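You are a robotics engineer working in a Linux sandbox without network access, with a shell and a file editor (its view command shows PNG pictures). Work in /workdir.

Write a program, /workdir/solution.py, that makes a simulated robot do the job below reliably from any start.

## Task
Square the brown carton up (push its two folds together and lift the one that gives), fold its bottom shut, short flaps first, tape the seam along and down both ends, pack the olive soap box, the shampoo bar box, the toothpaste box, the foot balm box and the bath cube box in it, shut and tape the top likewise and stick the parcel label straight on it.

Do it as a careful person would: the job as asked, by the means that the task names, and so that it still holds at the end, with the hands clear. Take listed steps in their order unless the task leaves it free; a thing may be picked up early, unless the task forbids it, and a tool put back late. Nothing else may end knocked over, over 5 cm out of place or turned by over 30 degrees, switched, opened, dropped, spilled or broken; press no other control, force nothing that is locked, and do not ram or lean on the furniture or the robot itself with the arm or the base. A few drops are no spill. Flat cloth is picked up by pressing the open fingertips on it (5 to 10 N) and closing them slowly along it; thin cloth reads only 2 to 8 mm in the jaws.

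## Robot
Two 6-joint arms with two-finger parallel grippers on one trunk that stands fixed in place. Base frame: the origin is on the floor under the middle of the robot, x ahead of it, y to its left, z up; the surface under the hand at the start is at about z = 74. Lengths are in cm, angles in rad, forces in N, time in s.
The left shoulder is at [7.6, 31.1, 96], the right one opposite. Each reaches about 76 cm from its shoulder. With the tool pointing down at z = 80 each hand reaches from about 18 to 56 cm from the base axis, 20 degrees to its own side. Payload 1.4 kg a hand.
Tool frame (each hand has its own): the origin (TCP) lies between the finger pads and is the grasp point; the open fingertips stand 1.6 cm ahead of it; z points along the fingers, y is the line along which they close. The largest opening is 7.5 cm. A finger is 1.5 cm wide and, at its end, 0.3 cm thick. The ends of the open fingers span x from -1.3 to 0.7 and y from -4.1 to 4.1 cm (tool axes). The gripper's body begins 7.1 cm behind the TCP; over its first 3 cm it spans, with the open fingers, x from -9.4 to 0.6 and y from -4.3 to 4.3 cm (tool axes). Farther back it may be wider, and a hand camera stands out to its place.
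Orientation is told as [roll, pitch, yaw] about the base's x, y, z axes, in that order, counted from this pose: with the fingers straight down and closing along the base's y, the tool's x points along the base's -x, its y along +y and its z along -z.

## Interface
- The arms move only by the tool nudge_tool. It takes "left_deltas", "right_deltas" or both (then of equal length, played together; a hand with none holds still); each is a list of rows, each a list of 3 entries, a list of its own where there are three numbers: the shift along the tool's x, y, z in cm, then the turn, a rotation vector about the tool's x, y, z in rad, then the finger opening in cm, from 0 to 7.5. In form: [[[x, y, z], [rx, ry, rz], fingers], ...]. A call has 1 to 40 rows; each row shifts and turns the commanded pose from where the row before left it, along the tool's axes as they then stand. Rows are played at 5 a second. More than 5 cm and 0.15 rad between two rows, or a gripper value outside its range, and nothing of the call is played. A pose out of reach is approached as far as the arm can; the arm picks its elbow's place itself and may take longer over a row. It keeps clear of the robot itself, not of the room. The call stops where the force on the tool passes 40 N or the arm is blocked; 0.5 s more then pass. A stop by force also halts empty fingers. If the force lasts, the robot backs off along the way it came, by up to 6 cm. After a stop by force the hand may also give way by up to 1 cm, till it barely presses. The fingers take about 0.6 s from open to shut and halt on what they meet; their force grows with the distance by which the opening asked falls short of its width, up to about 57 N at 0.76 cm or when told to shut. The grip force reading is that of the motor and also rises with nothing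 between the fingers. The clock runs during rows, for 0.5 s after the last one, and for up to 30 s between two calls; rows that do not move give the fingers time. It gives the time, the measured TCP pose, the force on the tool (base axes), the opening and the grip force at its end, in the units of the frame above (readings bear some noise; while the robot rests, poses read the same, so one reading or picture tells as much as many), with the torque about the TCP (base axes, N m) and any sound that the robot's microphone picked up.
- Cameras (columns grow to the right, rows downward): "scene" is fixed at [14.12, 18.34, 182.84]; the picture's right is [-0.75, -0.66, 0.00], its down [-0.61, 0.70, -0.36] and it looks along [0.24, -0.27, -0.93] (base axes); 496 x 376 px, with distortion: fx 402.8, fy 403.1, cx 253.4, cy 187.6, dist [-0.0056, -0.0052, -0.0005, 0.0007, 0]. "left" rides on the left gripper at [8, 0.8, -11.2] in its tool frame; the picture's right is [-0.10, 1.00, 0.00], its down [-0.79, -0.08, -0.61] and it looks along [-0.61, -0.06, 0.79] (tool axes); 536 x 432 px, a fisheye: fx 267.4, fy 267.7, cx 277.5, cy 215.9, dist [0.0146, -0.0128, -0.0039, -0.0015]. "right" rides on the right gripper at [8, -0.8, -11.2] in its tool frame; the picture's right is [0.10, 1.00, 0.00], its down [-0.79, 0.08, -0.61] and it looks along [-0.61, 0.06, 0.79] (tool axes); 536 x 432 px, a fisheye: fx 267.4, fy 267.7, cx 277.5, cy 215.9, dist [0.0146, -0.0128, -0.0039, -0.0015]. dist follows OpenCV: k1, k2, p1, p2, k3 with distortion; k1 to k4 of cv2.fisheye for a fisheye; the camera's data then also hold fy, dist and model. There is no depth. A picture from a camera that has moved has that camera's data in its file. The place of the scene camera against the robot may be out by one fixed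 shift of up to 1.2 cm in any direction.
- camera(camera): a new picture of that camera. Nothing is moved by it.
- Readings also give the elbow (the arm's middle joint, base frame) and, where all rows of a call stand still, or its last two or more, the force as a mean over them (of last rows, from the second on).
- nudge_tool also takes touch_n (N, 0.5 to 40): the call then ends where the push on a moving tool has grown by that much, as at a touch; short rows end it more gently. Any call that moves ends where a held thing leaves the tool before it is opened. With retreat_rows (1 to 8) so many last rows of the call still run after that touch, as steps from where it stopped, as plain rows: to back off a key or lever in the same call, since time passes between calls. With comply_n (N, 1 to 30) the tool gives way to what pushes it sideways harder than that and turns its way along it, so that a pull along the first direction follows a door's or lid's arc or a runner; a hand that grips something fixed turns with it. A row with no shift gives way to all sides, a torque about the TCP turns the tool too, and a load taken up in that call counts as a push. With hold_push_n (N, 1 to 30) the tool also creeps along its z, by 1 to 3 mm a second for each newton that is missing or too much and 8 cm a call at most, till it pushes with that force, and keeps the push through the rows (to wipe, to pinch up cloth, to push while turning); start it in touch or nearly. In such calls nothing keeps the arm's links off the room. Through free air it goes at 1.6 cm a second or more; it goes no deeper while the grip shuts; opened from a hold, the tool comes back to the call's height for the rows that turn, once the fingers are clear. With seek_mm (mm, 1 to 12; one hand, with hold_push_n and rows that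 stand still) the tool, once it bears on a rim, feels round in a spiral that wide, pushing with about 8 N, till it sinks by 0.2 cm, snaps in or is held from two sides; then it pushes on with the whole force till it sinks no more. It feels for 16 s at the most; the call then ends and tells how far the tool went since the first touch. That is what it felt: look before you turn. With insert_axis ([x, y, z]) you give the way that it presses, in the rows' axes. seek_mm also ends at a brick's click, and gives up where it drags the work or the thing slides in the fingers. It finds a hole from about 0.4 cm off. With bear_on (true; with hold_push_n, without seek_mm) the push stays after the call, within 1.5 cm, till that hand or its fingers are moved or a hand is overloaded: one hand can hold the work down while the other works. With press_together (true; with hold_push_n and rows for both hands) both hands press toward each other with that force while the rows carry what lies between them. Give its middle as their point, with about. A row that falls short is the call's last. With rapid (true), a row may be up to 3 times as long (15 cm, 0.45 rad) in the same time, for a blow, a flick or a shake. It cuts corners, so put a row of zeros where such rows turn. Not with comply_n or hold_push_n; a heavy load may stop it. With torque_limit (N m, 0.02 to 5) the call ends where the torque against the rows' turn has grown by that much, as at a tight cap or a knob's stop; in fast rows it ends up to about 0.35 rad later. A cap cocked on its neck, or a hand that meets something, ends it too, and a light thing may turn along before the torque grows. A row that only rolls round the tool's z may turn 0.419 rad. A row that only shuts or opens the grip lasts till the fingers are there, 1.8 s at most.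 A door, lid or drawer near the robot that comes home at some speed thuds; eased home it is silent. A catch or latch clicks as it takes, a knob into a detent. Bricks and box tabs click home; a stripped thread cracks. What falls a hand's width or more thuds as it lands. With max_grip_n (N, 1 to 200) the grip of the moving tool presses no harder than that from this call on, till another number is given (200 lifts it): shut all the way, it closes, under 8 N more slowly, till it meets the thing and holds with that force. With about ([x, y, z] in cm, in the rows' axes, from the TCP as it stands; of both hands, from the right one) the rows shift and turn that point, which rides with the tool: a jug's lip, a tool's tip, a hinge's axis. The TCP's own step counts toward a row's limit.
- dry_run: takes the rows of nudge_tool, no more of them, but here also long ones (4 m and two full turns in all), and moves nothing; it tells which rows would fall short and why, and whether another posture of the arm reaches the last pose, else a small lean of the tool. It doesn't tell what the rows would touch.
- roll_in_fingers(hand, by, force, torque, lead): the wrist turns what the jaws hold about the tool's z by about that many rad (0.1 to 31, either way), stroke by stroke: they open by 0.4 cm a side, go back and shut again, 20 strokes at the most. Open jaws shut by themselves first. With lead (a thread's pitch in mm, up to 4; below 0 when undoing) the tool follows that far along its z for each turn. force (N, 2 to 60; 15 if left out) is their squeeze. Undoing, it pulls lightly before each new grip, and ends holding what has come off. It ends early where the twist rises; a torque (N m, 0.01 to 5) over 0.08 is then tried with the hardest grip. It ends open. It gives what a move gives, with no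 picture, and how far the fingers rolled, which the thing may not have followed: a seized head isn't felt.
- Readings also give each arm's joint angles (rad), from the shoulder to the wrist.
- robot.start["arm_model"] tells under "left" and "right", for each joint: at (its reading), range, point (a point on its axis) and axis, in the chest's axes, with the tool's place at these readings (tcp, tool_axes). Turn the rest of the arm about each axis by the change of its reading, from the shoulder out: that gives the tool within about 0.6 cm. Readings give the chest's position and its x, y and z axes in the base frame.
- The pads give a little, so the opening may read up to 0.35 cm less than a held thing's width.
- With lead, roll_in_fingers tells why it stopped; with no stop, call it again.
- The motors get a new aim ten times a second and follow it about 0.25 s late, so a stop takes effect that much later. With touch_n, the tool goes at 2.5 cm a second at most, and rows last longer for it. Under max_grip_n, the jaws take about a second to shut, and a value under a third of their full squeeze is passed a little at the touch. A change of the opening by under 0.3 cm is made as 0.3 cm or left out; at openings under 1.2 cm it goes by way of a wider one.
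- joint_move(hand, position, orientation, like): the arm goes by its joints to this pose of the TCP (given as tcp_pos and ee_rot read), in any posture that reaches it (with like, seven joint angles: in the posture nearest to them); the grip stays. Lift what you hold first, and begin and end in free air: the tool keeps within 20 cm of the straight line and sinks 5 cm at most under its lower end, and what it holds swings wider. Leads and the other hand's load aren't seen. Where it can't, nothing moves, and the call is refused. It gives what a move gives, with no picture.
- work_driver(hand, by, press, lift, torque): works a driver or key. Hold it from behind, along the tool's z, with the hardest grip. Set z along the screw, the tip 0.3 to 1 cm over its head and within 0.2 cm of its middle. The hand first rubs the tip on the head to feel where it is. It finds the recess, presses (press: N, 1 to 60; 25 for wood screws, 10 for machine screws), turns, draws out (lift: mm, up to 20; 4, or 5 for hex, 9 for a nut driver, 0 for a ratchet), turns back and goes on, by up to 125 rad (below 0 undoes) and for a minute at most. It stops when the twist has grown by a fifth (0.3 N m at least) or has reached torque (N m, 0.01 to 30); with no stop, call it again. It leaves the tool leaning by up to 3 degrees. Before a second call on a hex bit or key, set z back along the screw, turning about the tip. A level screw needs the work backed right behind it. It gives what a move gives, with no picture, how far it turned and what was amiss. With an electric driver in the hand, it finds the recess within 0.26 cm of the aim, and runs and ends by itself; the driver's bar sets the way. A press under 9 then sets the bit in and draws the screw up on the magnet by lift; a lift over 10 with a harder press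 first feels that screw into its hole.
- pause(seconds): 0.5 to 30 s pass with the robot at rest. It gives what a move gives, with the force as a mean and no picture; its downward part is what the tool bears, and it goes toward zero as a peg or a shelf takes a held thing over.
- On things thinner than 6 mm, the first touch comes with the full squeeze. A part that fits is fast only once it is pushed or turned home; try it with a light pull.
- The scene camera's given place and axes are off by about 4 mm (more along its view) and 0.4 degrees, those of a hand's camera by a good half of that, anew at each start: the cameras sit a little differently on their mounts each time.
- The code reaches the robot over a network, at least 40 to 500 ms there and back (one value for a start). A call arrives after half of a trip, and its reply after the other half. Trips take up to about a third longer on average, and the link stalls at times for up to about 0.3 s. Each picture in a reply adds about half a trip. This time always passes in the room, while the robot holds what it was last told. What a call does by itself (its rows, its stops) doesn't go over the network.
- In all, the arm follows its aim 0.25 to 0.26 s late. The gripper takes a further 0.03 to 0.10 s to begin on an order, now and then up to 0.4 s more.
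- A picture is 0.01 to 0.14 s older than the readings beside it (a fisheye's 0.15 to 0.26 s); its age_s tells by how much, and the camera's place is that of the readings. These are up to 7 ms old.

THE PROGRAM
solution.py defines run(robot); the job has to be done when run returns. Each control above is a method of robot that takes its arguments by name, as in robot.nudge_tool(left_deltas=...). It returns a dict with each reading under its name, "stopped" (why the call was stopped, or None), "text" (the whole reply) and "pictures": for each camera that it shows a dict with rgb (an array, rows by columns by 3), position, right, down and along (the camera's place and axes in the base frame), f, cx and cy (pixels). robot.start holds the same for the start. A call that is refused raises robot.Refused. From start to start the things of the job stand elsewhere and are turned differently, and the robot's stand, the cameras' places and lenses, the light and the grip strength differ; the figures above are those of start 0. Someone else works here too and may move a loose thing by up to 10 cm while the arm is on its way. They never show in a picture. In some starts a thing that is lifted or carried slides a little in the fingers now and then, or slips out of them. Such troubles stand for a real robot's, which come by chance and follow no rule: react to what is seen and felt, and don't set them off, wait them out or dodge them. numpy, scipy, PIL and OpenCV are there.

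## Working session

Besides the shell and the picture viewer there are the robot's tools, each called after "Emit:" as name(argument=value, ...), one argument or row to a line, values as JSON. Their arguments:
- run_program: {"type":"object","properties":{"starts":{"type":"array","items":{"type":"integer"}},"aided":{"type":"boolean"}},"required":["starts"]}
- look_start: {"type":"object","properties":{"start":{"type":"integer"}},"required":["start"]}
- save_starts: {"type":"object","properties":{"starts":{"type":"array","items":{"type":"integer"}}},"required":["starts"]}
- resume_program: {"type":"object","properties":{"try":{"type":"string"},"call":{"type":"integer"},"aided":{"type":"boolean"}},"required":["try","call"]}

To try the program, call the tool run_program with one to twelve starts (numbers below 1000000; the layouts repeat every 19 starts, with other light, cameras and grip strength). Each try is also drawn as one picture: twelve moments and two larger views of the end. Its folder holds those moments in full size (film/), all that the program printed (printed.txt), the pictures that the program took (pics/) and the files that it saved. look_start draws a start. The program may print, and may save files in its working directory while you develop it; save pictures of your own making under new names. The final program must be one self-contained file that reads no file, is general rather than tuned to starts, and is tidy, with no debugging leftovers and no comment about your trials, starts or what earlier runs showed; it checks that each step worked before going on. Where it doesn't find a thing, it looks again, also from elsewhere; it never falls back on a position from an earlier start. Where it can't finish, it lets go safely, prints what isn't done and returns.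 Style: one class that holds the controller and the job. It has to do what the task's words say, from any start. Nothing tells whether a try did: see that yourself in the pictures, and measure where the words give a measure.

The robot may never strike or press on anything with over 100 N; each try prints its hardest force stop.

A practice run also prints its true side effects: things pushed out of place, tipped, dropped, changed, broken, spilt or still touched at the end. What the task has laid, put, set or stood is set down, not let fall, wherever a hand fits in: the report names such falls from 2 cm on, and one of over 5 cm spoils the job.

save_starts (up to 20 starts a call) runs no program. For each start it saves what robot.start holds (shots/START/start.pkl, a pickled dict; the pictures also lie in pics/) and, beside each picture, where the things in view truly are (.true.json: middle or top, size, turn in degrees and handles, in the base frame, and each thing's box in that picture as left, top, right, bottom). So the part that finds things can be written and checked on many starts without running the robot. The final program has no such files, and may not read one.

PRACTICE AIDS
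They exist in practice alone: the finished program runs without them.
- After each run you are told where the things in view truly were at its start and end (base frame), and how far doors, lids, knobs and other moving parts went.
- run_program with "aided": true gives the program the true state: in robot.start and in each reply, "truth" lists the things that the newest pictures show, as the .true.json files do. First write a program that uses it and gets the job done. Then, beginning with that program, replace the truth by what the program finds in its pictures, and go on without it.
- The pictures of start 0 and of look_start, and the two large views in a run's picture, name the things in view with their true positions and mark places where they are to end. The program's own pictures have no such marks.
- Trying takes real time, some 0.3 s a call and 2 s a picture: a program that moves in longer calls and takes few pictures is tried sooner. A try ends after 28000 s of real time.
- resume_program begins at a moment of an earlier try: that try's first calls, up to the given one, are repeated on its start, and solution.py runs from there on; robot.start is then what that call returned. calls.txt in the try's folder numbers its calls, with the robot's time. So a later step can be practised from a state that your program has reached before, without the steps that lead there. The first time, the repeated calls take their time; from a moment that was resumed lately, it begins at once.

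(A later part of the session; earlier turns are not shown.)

```bash
cd /workdir; ls; wc -l src/*.py
```

```text
build.py
pics
runs
shots
solution.py
src
start0
w
   275 src/a_head.py
   293 src/b_sight.py
   318 src/c_motion.py
   220 src/d_see.py
   245 src/dev.py
   258 src/e_job.py
   227 src/f_flaps.py
   129 src/g_boxes.py
   119 src/h_clear.py
    82 src/i_gun.py
    73 src/j_label.py
   125 src/y_job.py
  2364 total
```

```bash
cd /workdir; cat src/a_head.py src/c_motion.py
```

```text
"""Makes up a flat carton, tapes its bottom, packs five boxes, tapes its top and labels it."""
import itertools
import re
from collections import namedtuple

import cv2
import numpy as np
from scipy import ndimage
from scipy.optimize import least_squares, minimize
from scipy.spatial.transform import Rotation

# ---- the robot (cm, N, rad; angles whose names end in _deg or that go to `turned` are degrees) ----
UP = np.array([0.0, 0.0, 1.0])
AHEAD = np.array([1.0, 0.0, 0.0])
SIDE = {"left": 1.0, "right": -1.0}
OTHER = {"left": "right", "right": "left"}
TOOL_DOWN = np.diag([-1.0, 1.0, -1.0])
LIMITS = np.array([[-2.58, 3.01], [-1.53, 2.05], [0.04, 3.05], [-1.53, 1.53], [0.04, 3.10], [-2.05, 2.05]])
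STIFFNESS = np.array([80.0, 80.0, 80.0, 10.0, 10.0, 10.0]) * 100  # N cm / rad
MOST_LEAD = 11.0  # how far a command may lie beyond the tool before the arm counts as blocked
PARKED = np.array([-1.25, -0.1, 1.5, 1.35, 1.57, 0.0])
WORKING = np.array([0.5, 0.5, 1.7, 0.8, 1.57, 0.0])
SHOULDERS = {hand: np.array([6.0, 30.0 * side, 96.0]) for hand, side in SIDE.items()}
TIP = np.array([-0.25, 0.0, 1.6])  # between the fingertips, tool axes
CAMERA = np.array([8.0, 0.0, -11.2])
TABLE = 74.0

# A tool pose with the finger opening, and the force that the tool is to put on things at its point `at`.
Aim = namedtuple("Aim", "p R gap push at", defaults=(None,) * 5)
Block = namedtuple("Block", "centre R half")
Load = namedtuple("Load", "balls centre weight")
# The carton: the middle of its walls; axes along its length, its width and up to the flaps that are next to be shut;
# the angle between its walls; whether the other end is shut; how far the next flaps are bent in, side by side.
Tube = namedtuple("Tube", "centre R shear shut flaps")
PLATE = Block(np.array([5.0, 0.0, 88.0]), np.eye(3), np.array([10.5, 40.5, 1.0]))  # on which the arms stand

# ---- the things ----
LONG, WIDE, FLAP, CARD = 11.5, 8.0, 8.0, 0.35  # the carton's half length and half width inside, a flap, the card
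HINGE = (4.7, 5.1)  # the creases of the short and the long flaps, from the middle of the walls
CARTON = ("carton", "walls", "short flaps", "long flaps")
BOXES = {"olive soap box": (8.2, 5.4, 3.0), "shampoo bar box": (5.8, 5.6, 3.0), "toothpaste box": (12.5, 3.6, 3.0),
         "foot balm box": (5.2, 5.0, 3.6), "bath cube box": (8.5, 4.6, 3.2)}
# Where the boxes go, in this order: how far toward the carton's left end, on which side of its middle, the inner
# edge's distance from that, how far the box leans when it is let go, and on how high a box it lies.
PLACES = {"shampoo bar box": (-8.2, 1, 1.3, 24, 0), "foot balm box": (-8.5, -1, 0.5, 14, 0),
          "olive soap box": (-0.7, 1, 1.4, 22, 0), "bath cube box": (-0.7, -1, 0.5, 12, 0),
          "toothpaste box": (-3.5, 1, 1.6, 12, 3.0)}
GUN_GRIP = np.array([-5.6, -1.66, -0.3])  # in the gun's axes: x to its nose, y to its roll, z off its side plate
GUN_ROLLER = np.array([14.15, -4.8, 0.0])
GUN_BALLS = np.array([(x, -1.66, 0, 1.8) for x in (-14, -11.5, -9)] + [(14.15, -4.8, z, 1.2) for z in (-1.7, 0, 1.7)]
                     + [(3.7 + 2.6 * np.cos(a), 1.05 + 2.6 * np.sin(a), 0, 2.8) for a in np.arange(6) * np.pi / 3]
                     + [(10.5, -3.3, z, 1.6) for z in (-1.4, 1.4)])
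# Where the carton lies or stands, and its yaw: to be squared up, for its short flaps, for the tape, to be packed.
SITES = {"flat": (42.0, -11.0, -90), "fold": (41.0, -4.0, -90), "tape": (40.5, -7.0, -31), "pack": (40.0, 0.0, -41)}
LABEL = (11.4, 7.6, 0.02)


class Trouble(Exception):
    """A step that could not be done."""


class NoWay(Trouble):
    """A step for which the arms have no posture; nothing has been moved."""


def unit(v):
    v = np.asarray(v, float)
    return v / np.linalg.norm(v, axis=-1, keepdims=True)


def turned(axis, degrees):
    return cv2.Rodrigues(unit(axis) * np.radians(degrees))[0]


def rotvec(R):
    return Rotation.from_matrix(R).as_rotvec()


def heading(degrees):
    return np.array([np.cos(np.radians(degrees)), np.sin(np.radians(degrees)), 0.0])


def bearing(v):
    return float(np.degrees(np.arctan2(v[1], v[0])))


def wrapped(degrees, period=360.0):
    return (degrees + period / 2) % period - period / 2


def frame(z, x):
    """Axes with this z, and x as near the given one as can be."""
    z = unit(z)
    x = unit(np.asarray(x, float) - np.dot(x, z) * z)
    return np.column_stack([x, np.cross(z, x), z])


def leaning(toward, degrees, x):
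    """Axes of a tool that points down, but by so many degrees toward a level direction."""
    return frame(unit(toward) * np.sin(np.radians(degrees)) - UP * np.cos(np.radians(degrees)), x)


def tilted(spin, forward, sideways, ahead=AHEAD):
    """Axes of a tool with its x spun from a level direction, that points so far along it and to the left of it."""
    down = frame(-UP, turned(UP, spin) @ ahead)
    return turned(ahead, sideways) @ turned(np.cross(ahead, UP), forward) @ down


def blended(a, b, t):
    return a @ cv2.Rodrigues(rotvec(a.T @ b) * t)[0]


def graded(values, best=0.0, per=np.inf):
    """Values to choose from, each with a cost that grows away from the best."""
    return [(abs(value - best) / per, value) for value in values]


def choices(*lists):
    return sorted(((sum(cost for cost, _ in pick), tuple(value for _, value in pick))
                   for pick in itertools.product(*lists)), key=lambda choice: choice[0])


FLAP_POSTURES = choices(graded(range(90, 271, 15), 180, 300), graded(range(0, 51, 10), 40, 50),
                        graded(range(-45, 46, 15), 0, 60))


def fingertip(point, R, gap=None, push=None, at=TIP):
    """The aim that puts the tool's point `at` on `point`."""
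    return Aim(np.asarray(point, float) - R @ at, R, gap, push, at)


def dot(a, b):
    return np.sum(a * b, axis=-1)


def inverse_kinematics(hand, p, R):
    """Joint angles for tool poses, and how far they are from any limit (below zero: out of reach)."""
    s = SIDE[hand]
    x, z = R[..., 0], R[..., 2]
    w = p - 4.4 * x - 16.62 * z - np.array([6.0, 30.0 * s, 96.0])
    swing = np.arctan2(w[..., 1], w[..., 0])
    out = np.stack([np.cos(swing), np.sin(swing), 0 * swing], -1)
    pitch = (np.arctan2(dot(z, out), z[..., 2]) + np.pi / 2) % (2 * np.pi) - np.pi / 2
    r = dot(w, out) - 2.0 - 7.4 * np.sin(pitch)
    h = w[..., 2] - 7.4 * np.cos(pitch)
    upper, fore, crank = 26.4, np.hypot(6.0, 24.5), np.arctan2(6.0, 24.5)
    span = np.hypot(r, h)
    bend = np.arccos(np.clip((span ** 2 - upper ** 2 - fore ** 2) / (2 * upper * fore), -1, 1))
    shoulder = np.arctan2(r, h) - np.arctan2(fore * np.sin(bend), upper + fore * np.cos(bend))
    across = np.cos(pitch)[..., None] * out - np.sin(pitch)[..., None] * UP
    q = np.stack([-s * swing, shoulder, bend + crank, pitch - shoulder - bend - crank,
                  np.arccos(np.clip(-s * dot(z, np.cross(UP, out)), -1, 1)),
                  -s * np.arctan2(dot(np.cross(across, x), z), dot(across, x))], -1)
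    return q, np.minimum(leeway(q), (upper + fore - span) / 10)


def leeway(q):
    """How far joint angles are from the limits, the stretched elbow and the stretched wrist."""
    stretch = 0.64 * np.maximum(q[..., 2] - 0.24, 0) ** 2
    return np.minimum.reduce([np.minimum(q - LIMITS[:, 0], LIMITS[:, 1] - q).min(-1), stretch, np.sin(q[..., 4]) - 0.12])


def chain(hand, q):
    """Points and axes of the six joints, and the tool's pose, for joint angles."""
    s = SIDE[hand]
    q = np.asarray(q, float)[..., None]
    swing = -s * q[..., 0, :]
    out = np.concatenate([np.cos(swing), np.sin(swing), 0 * swing], -1)
    side = np.cross(UP, out)

    def along(angle):
        return np.sin(angle) * out + np.cos(angle) * UP

    fore = q[..., 1, :] + q[..., 2, :]
    pitch = fore + q[..., 3, :]
    base = np.array([6.0, 30.0 * s, 96.0]) + 0 * out
    shoulder = base + 2 * out
    elbow = shoulder + 26.4 * along(q[..., 1, :])
    knuckle = elbow + 24.5 * along(fore) - 6 * along(fore + np.pi / 2)
    wrist = knuckle + 7.4 * along(pitch)
    across = along(pitch + np.pi / 2)
    z = -s * np.cos(q[..., 4, :]) * side + np.sin(q[..., 4, :]) * along(pitch)
    x = np.cos(q[..., 5, :]) * across - s * np.sin(q[..., 5, :]) * np.cross(z, across)
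    points = np.stack([base, shoulder, elbow, knuckle, wrist, wrist], -2)
    axes = np.stack([-s * UP + 0 * out, side, side, side, -s * across, -s * z], -2)
    return points, axes, wrist + 4.4 * x + 16.62 * z, np.stack([x, np.cross(z, x), z], -1)


def joint_torques(hand, q, point, force):
    points, axes = chain(hand, q)[:2]
    return np.cross(axes, point - points) @ force


def hand_balls(gap):
    """The gripper with its camera as balls (x, y, z, radius) in tool axes."""
    balls = [(-4.4, 0, z, 3.0) for z in (-11.5, -14.5, -17.5)]
    balls += [(x, y, -8.0, 1.6) for x in (-7.9, -5.6, -3.2, -0.9) for y in (-3.3, -1.1, 1.1, 3.3)]
    balls += [(9.0, 0, -11.7, 1.8), (6.5, 0, -12.5, 1.2), (4.0, 0, -13.0, 1.5), (1.2, 0, -13.5, 1.9)]
    for z, back, thick in ((1.3, -1.1, 0.4), (0.2, -1.9, 0.7), (-1.0, -3.0, 1.0), (-2.4, -4.3, 1.5),
                           (-4.0, -5.9, 2.3), (-5.6, -8.6, 3.0)):
        r = thick / 2
        for x in np.linspace(back + r, 0.6 - r, 2 if z > 0 else 3):
            balls += [(x, side * (gap / 2 + r), z, r) for side in (-1, 1)]
    return np.array(balls)


def arm_balls(hand, q, tool):
    """Centres and radii of balls that cover an arm and what is given in its tool axes."""
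    points, axes, p, R = chain(hand, q)
    shoulder, elbow, knuckle, wrist = (points[..., k, :] for k in (1, 2, 3, 4))
    outward = SIDE[hand] * axes[..., 4, :]
    crank = np.cross(unit(knuckle - elbow), axes[..., 2, :])
    links = [(shoulder + (elbow - shoulder) * t, 4.5) for t in (0.4, 0.6, 0.8, 1.0)]
    links += [(elbow + (knuckle - elbow) * t + crank * 5 * (1 - t), 4.0) for t in (0.15, 0.35, 0.55, 0.7, 0.85, 1.0)]
    links += [(wrist, 3.7), (wrist + 4.0 * outward, 3.9), (wrist + 7.0 * outward, 3.9)]
    centres = np.concatenate([np.stack([c for c, _ in links], -2),
                              p[..., None, :] + tool[:, :3] @ np.swapaxes(R, -1, -2)], -2)
    return centres, np.concatenate([[r for _, r in links], tool[:, 3]])


def block_distance(block, points):
    beyond = np.abs((points - block.centre) @ block.R) - block.half
    return np.linalg.norm(np.maximum(beyond, 0), axis=-1) + np.minimum(beyond.max(-1), 0)


def side_of(tube, k):
    """The middle of a wall's upper crease, and the way out of the wall. Sides 0 and 2 are the carton's ends."""
    slant = heading(tube.shear)
    sign = 1 if k < 2 else -1
    out = sign * (np.array([0.0, 1.0, 0.0]) if k % 2 else np.cross(slant, UP))
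    middle = sign * (WIDE * slant if k % 2 else LONG * AHEAD) + out * CARD / 2
    return tube.centre + tube.R @ (middle + HINGE[k % 2] * UP), tube.R @ out


def flap_of(tube, k, bent=None, end=1):
    """A flap at the upper end (1) or the lower one (-1)."""
    crease, out = side_of(tube, k)
    axis = end * tube.R[:, 2]
    R = turned(np.cross(out, axis), tube.flaps[k] if bent is None else bent) @ frame(axis, out)
    crease = crease + (1 - end) * HINGE[k % 2] * axis
    return Block(crease + R[:, 2] * FLAP / 2, R, np.array([CARD / 2, (WIDE, LONG)[k % 2] - CARD, FLAP / 2]))


def panels(tube):
    """The four walls, the four lower flaps and the four upper ones."""
    walls = [Block(crease - HINGE[k % 2] * tube.R[:, 2], frame(tube.R[:, 2], out),
                   np.array([CARD / 2, (WIDE, LONG)[k % 2], HINGE[k % 2]]))
             for k, (crease, out) in enumerate(side_of(tube, k) for k in range(4))]
    return walls + [flap_of(tube, k, 90 * tube.shut, -1) for k in range(4)] + [flap_of(tube, k) for k in range(4)]


def corners(blocks):
    signs = np.array(list(itertools.product((-1, 1), repeat=3)))
    return np.vstack([block.centre + (signs * block.half) @ block.R.T for block in blocks])


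def on_table(tube, lift=0.0):
    return tube._replace(centre=tube.centre + (TABLE + lift - corners(panels(tube))[:, 2].min()) * UP)


def tumbled(tube):
    """The other ways in which a carton can rest when it has rolled over its long edges."""
    return [on_table(tube._replace(R=turned(tube.R[:, 0], angle) @ tube.R)) for angle in (90, 180, 270)]


def outline(blocks, step=2.0):
    """Points along all edges of these blocks."""
    points = []
    for block in blocks:
        for axis in range(3):
            line = np.linspace(-1, 1, int(2 * block.half[axis] / step) + 2)
            grid = np.meshgrid(*(line if k == axis else (-1, 1) for k in range(3)))
            points.append(block.centre + (np.stack(grid, -1).reshape(-1, 3) * block.half) @ block.R.T)
    return np.vstack(points)


class CartonPacker:
    """The controller of the two arms, and the job."""

    def __init__(self, robot):
        self.robot = robot
        self.last = robot.start
        self.random = np.random.default_rng(1)
        self.held = {hand: None for hand in SIDE}
        self.offsets = {hand: np.zeros(6) for hand in SIDE}  # true less read joint angles
        self.scene_error = np.zeros(3)  # the shift and turn that put the scene camera's things where they are
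        self.aim, self.sent = {}, {}
        for hand in SIDE:
            self.take_up(hand, float(self.last[hand + "_finger_gap"]))
        self.blocks = {"robot": [Block(np.array([0.0, 0.0, 80.0]), np.eye(3), np.array([16.0, 40.0, 10.0])),
                                 Block(np.array([-7.0, 0.0, 140.0]), np.eye(3), np.array([5.0, 5.0, 50.0]))]}
        self.start_job()

    # ---------------------------------------------------------------- moving the arms

    def read_joints(self, hand):
        R = Rotation.from_euler("xyz", self.last[hand + "_ee_rot"]).as_matrix() @ TOOL_DOWN
        return inverse_kinematics(hand, np.array(self.last[hand + "_tcp_pos"], float), R)[0]

    def pose(self, hand):
        """The tool's pose, as far as it is known."""
        return chain(hand, self.read_joints(hand) + self.offsets[hand])[2:]

    def point(self, hand, at=TIP):
        p, R = self.pose(hand)
        return p + R @ at

    def opening(self, hand):
        return float(self.last[hand + "_finger_gap"])

    def take_up(self, hand, gap):
        """Go on from where the hand stands."""
        self.aim[hand] = Aim(*self.pose(hand), gap, np.zeros(3), TIP)
        self.sent[hand] = self.command(hand, self.aim[hand])

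    def command(self, hand, aim):
        """The pose to ask for, so that the soft joints give the aim under its push and the held weight."""
        load, q, torque = self.held[hand], inverse_kinematics(hand, aim.p, aim.R)[0], np.zeros(6)
        if aim.push is not None and np.any(aim.push):
            torque += joint_torques(hand, q, aim.p + aim.R @ (TIP if aim.at is None else aim.at), aim.push)
        if load:
            torque += joint_torques(hand, q, aim.p + aim.R @ load.centre, load.weight * UP)
        if torque.any():
            torque *= min(1.0, MOST_LEAD / max(np.linalg.norm(chain(hand, q + torque / STIFFNESS)[2] - aim.p), 1.0))
< truncated lines 325-329 >
        q = inverse_kinematics(hand, p, R)[0]
        torque = (inverse_kinematics(hand, *self.sent[hand])[0] - self.read_joints(hand)) * STIFFNESS
        load = self.held[hand]
        if load:
            torque -= joint_torques(hand, q, p + R @ load.centre, load.weight * UP)
        trust = 1 / np.array([50.0, 50.0, 50.0, 8.0, 8.0, 8.0])
        levers = joint_torques(hand, q, p + R @ at, np.eye(3))
        return np.linalg.lstsq(levers * trust[:, None], torque * trust, rcond=None)[0]

    def completed(self, hand, path):
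        """The path from the present aim on, with what each aim leaves open filled in."""
        full = [self.aim[hand]]
        for aim in [path] if isinstance(path, Aim) else path:
            before = full[-1]
            full.append(Aim(before.p if aim.p is None else np.asarray(aim.p, float),
                            before.R if aim.R is None else aim.R,
                            before.gap if aim.gap is None else aim.gap,
                            np.zeros(3) if aim.push is None else np.asarray(aim.push, float),
                            before.at if aim.at is None else aim.at))
        return full

    @staticmethod
    def between(a, b, t):
        R = blended(a.R, b.R, t)
        point = (1 - t) * (a.p + a.R @ b.at) + t * (b.p + b.R @ b.at)
        return Aim(point - R @ b.at, R, b.gap, (1 - t) * a.push + t * b.push, b.at)

    def move(self, left=None, right=None, step=3.0, turn=0.11, rest=0, **options):
        """Takes one hand or both through their aims, leg by leg together."""
        paths = {hand: self.completed(hand, path) for hand, path in (("left", left), ("right", right))
                 if path is not None}
        legs = max(len(path) for path in paths.values()) - 1
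        counts = np.ones(legs, int)
        for hand, path in paths.items():
            path += [path[-1]] * (legs + 1 - len(path))
            poses = [self.sent[hand]] + [self.command(hand, aim) for aim in path[1:]]
            for k, (a, b) in enumerate(zip(poses, poses[1:])):
                size = max(np.linalg.norm(b[0] - a[0]) / step, np.linalg.norm(rotvec(a[1].T @ b[1])) / turn)
                counts[k] = max(counts[k], int(np.ceil(size - 1e-6)))
        rows = {}
        for hand, path in paths.items():
            aims = [self.between(a, b, (k + 1) / n) for a, b, n in zip(path, path[1:], counts) for k in range(n)]
            rows[hand] = [(aim, self.command(hand, aim)) for aim in aims + [aims[-1]] * rest]
            p, R = (np.array([pose[k] for _, pose in rows[hand]]) for k in (0, 1))
            if inverse_kinematics(hand, p, R)[1].min() < -0.005 or self.joints_at(hand, aims)[:, 2].min() < 0.25:
                raise Trouble(f"the {hand} arm does not reach far enough")
        for first in range(0, int(counts.sum()) + rest, 40):
            if self.play({hand: r[first:first + 40] for hand, r in rows.items()}, options):
                return False
        return True

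    def play(self, rows, options):
        """One call of the robot. Tells whether it ended early."""
        deltas = {}
        for hand, steps in rows.items():
            p, R = self.sent[hand]
            deltas[hand + "_deltas"] = []
            for aim, (next_p, next_R) in steps:
                shift, twist = R.T @ (next_p - p), rotvec(R.T @ next_R)
                shift *= min(1.0, 4.95 / max(np.linalg.norm(shift), 1e-9))
                twist *= min(1.0, 0.149 / max(np.linalg.norm(twist), 1e-9))
                deltas[hand + "_deltas"].append([shift.tolist(), twist.tolist(), min(float(aim.gap), 7.5)])
                p, R = p + R @ shift, R @ Rotation.from_rotvec(twist).as_matrix()
            self.aim[hand], self.sent[hand] = steps[-1][0], (p, R)
        self.last = self.robot.nudge_tool(**deltas, **options)
        short = "out of reach" in self.last["text"]
        if short or self.last["stopped"]:
            for hand in rows:
                self.take_up(hand, self.aim[hand].gap)
        if short:
            raise Trouble("a move fell short: " + re.search(r".*out of reach.*", self.last["text"]).group())
        for hand in rows:
            if self.carrying[hand] and f"({hand} hand): the held thing left" in (self.last["stopped"] or ""):
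                name, self.held[hand], self.carrying[hand] = self.carrying[hand][0], None, None
                self.take_up(hand, self.aim[hand].gap)
                raise Trouble(f"the {name} has slipped out of the fingers")
        return bool(self.last["stopped"])

    def wait(self, seconds):
        self.last = self.robot.pause(seconds=seconds)

    def fingers(self, hand, gap, rest=3, **options):
        self.move(**{hand: self.aim[hand]._replace(gap=gap)}, rest=rest, **options)

    def shifted(self, hand, by, gap=None):
        """The present aim, shifted and without its push."""
        return Aim(self.aim[hand].p + by, self.aim[hand].R, gap)

    # ---------------------------------------------------------------- keeping clear of things

    def tool_balls(self, hand, gap=None):
        load = self.held[hand]
        if load:
            return np.vstack([hand_balls(self.opening(hand)), load.balls])
        return hand_balls(self.aim[hand].gap if gap is None else gap)

    def joints(self, hand):
        return inverse_kinematics(hand, self.aim[hand].p, self.aim[hand].R)[0]

    @staticmethod
    def joints_at(hand, aims):
        return inverse_kinematics(hand, np.array([aim.p for aim in aims]), np.array([aim.R for aim in aims]))[0]

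    def arms_apart(self, hand, q, other_q, gap=None, other_gap=None):
        mine, my_radii = arm_balls(hand, q, self.tool_balls(hand, gap))
        its, its_radii = arm_balls(OTHER[hand], other_q, self.tool_balls(OTHER[hand], other_gap))
        squares = (dot(mine, mine)[..., :, None] + dot(its, its)[..., None, :]
                   - 2 * mine @ np.swapaxes(its, -1, -2))
        return (np.sqrt(np.maximum(squares, 0)) - my_radii[:, None] - its_radii).min((-1, -2)) - 1.5

    def clearance(self, hand, q, gap=None, ignore=()):
        """The least distance of the arm at these joint angles from the table, the things and the robot."""
        centres, radii = arm_balls(hand, q, self.tool_balls(hand, gap))
        distance = np.full(centres.shape[:-1], 99.0) if "table" in ignore else centres[..., 2] - TABLE
        for name, blocks in self.blocks.items():
            if name not in ignore:
                for block in blocks:
                    distance = np.minimum(distance, block_distance(block, centres))
        least = (distance - radii).min(-1)
        own = np.linalg.norm(centres[..., 13:, None, :] - centres[..., None, :8, :], axis=-1)
        least = np.minimum(least, (own - radii[13:, None] - radii[:8]).min((-1, -2)) + 1.0)
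        if "arm" not in ignore:
            least = np.minimum(least, self.arms_apart(hand, q, self.joints(OTHER[hand]), gap))
        return least

    def rate(self, hand, aims, ignore=(), gap=None):
        """How well the arm reaches all these aims (rad), and how clear it keeps there (cm)."""
        p, R = np.array([aim.p for aim in aims]), np.array([aim.R for aim in aims])
        q = inverse_kinematics(hand, p, R)[0]
        reach = min(leeway(q - self.offsets[hand]).min(), 4 * (q[:, 2].min() - 0.25))
        if len(q) > 1 and np.abs(np.diff(q[:, 3:], axis=0)).max() > 2.0:
            reach = -1.0
        if reach < 0.02:
            return reach, -99.0
        if any(aim.push is not None for aim in aims):
            poses = [self.command(hand, aim) for aim in aims]
            reach = min(reach, inverse_kinematics(hand, *(np.array(x) for x in zip(*poses)))[1].min())
        return reach, self.clearance(hand, q, aims[0].gap if gap is None else gap, ignore).min()

    def ranked(self, hand, plan, options, ignore=(), need=0.3, enough=2.5, count=1):
        """The options whose aims, as `plan` gives them, cost least, are well reached and keep clear."""
        found = []
        for cost, option in options:
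            if len(found) == count and -cost <= found[-1][0]:
                break
            aims = plan(hand, *option)
            reach, clear = self.rate(hand, aims, ignore)
            if reach > 0.03 and clear >= need:
                found.append((-cost - 4 * max(0.25 - reach, 0) - 0.5 * max(enough - clear, 0), option, aims))
                found = sorted(found, key=lambda f: -f[0])[:count]
        return found

    def choose(self, hands, plan, options, what, **rules):
        """The best hand and option."""
        found = [(score, hand, option) for hand in hands
                 for score, option, _ in self.ranked(hand, plan, options, **rules)]
        if not found:
            raise NoWay(f"there is no way to {what}")
        print("   choose", what, re.sub(r"np.float64.([-0-9]+(.[0-9]{1,2})?)[0-9]*.", r"\1", str(found)))  #dbg
        return max(found, key=lambda f: f[0])[1:]

    def choose_pair(self, plan, options, what, ignore=(), count=12, **rules):
        """An option for each hand, such that the arms keep apart while they go through them together."""
        options = options if isinstance(options, dict) else dict.fromkeys(SIDE, options)
        found = {hand: [(score, option, self.joints_at(hand, aims), aims[0].gap) for score, option, aims in
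                        self.ranked(hand, plan, options[hand], (*ignore, "arm"), count=count, **rules)] for hand in SIDE}
        best, best_score = None, -np.inf
        for left, right in itertools.product(found["left"], found["right"]):
            if left[0] + right[0] > best_score:
                apart = self.arms_apart("left", left[2], right[2], left[3], right[3]).min()
                score = left[0] + right[0] - 0.5 * max(2.0 - apart, 0)
                if apart > 0 and score > best_score:
                    best, best_score = {"left": left[1], "right": right[1]}, score
        if not best:
            raise NoWay(f"there is no way to {what}")
        print("   pair", what, round(best_score, 2), best, [F(self.rate(h, plan(h, *best[h]), (*ignore, "arm")), 2) for h in SIDE])  #dbg
        return best

    def route(self, hand, goal, gap, ignore):
        """Joint angles of a free way from where the arm is to the goal."""
        start = self.joints(hand)
        at_ends = self.clearance(hand, np.array([start, goal]), gap, ignore)

        def line(a, b):
            return np.linspace(a, b, int(np.abs(b - a).max() / 0.04) + 2)

        def free(a, b):
            q = line(a, b)
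            off = np.abs(q[:, None] - np.array([start, goal])).max(-1)
            need = np.minimum(3.0, (at_ends - 0.3 + 4 * off).min(-1))
            return bool(np.all(self.clearance(hand, q, gap, ignore) >= need))

        if free(start, goal):
            return line(start, goal)
        low = np.maximum(LIMITS[:, 0] + self.offsets[hand] + 0.05, [-1.6, -0.9, 0.3, -9, 0.3, -9])
        high = np.minimum(LIMITS[:, 1] + self.offsets[hand] - 0.05, [1.3, 1.2, 2.4, 9, 2.8, 9])
        trees = [[(start, None)], [(goal, None)]]
        for k in range(1500):
            tree, facing = trees[k % 2], trees[1 - k % 2]
            target = self.random.uniform(low, high)
            if k % 4 < 2:
                near = tree[self.random.integers(len(tree))][0]
                target = np.clip(near + self.random.normal([0, -0.25, -0.1, 0.1, 0, 0], 0.25), low, high)
            parent = min(tree, key=lambda node: np.linalg.norm(node[0] - target))
            q = parent[0] + (target - parent[0]) * min(1.0, 0.7 / np.linalg.norm(target - parent[0]))
            if not free(parent[0], q):
                continue
            tree.append((q, parent))
            across = min(facing, key=lambda node: np.linalg.norm(node[0] - q))
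            if free(q, across[0]):
                halves = []
                for node in (tree[-1], across)[::1 if k % 2 == 0 else -1]:
                    halves.append([])
                    while node:
                        halves[-1].append(node[0])
                        node = node[1]
                way = np.vstack([line(a, b)[:-1] for a, b in itertools.pairwise(halves[0][::-1] + halves[1])] + [goal])
                for _ in range(30):
                    a, b = sorted(self.random.integers(len(way), size=2))
                    if b > a + 2 and free(way[a], way[b]):
                        way = np.vstack([way[:a], line(way[a], way[b]), way[b + 1:]])
                return way
        raise Trouble(f"the {hand} arm finds no free way")

    def paced(self, hand, way, count=None):
        """So many joint angles along a way that the tool goes evenly, a row each."""
        p, R = chain(hand, way)[2:]
        turns = np.linalg.norm(rotvec(np.swapaxes(R[:-1], 1, 2) @ R[1:]), axis=1)
        sizes = np.maximum.reduce([np.linalg.norm(np.diff(p, axis=0), axis=1) / 3.8, turns / 0.125,
                                   np.abs(np.diff(way, axis=0)).max(1) / 0.2])
        gone = np.concatenate([[0], np.cumsum(sizes + 1e-6)])
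        marks = np.linspace(0, gone[-1], (count or int(gone[-1]) + 1) + 1)[1:]
        return np.column_stack([np.interp(marks, gone, angles) for angles in way.T])

    def travel(self, left=None, right=None, ignore=(), rest=0):
        """Takes one hand or both through free air to their aims."""
        aims = {hand: self.completed(hand, aim)[-1] for hand, aim in (("left", left), ("right", right))
                if aim is not None}
        goals = {}
        for hand, aim in aims.items():
            goals[hand] = inverse_kinematics(hand, aim.p, aim.R)[0]
            if leeway(goals[hand] - self.offsets[hand]) < 0 or goals[hand][2] < 0.25:
                raise Trouble(f"the {hand} arm does not reach far enough")
        gaps = {hand: max(aim.gap, self.aim[hand].gap) for hand, aim in aims.items()}
        both = len(aims) == 2
        ways = {hand: self.route(hand, goals[hand], gaps[hand], tuple(ignore) + ("arm",) * both) for hand in aims}
        count = max(len(self.paced(hand, way)) for hand, way in ways.items())
        ways = {hand: self.paced(hand, way, count) for hand, way in ways.items()}
        if both:
            apart = self.arms_apart("left", ways["left"], ways["right"])
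            if apart.min() < min(3.0, apart[0] - 0.3, apart[-1] - 0.3):
                order = sorted(aims, key=lambda h: -self.arms_apart(h, goals[h], self.joints(OTHER[h])))
                for hand in order:
                    self.travel(**{hand: aims[hand]}, ignore=ignore, rest=rest)
                return
        paths = {hand: [Aim(p, R, aims[hand].gap, None, np.zeros(3)) for p, R in zip(*chain(hand, way)[2:])]
                 for hand, way in ways.items()}
        if not self.move(**paths, step=4.9, turn=0.148, rest=rest):
            raise Trouble("an arm met something on its way")

    def park(self, *hands):
        away = [hand for hand in hands or SIDE if np.abs(self.joints(hand) - PARKED).max() > 0.1]
        if away:
            self.travel(**{hand: Aim(*chain(hand, PARKED)[2:]) for hand in away})
```

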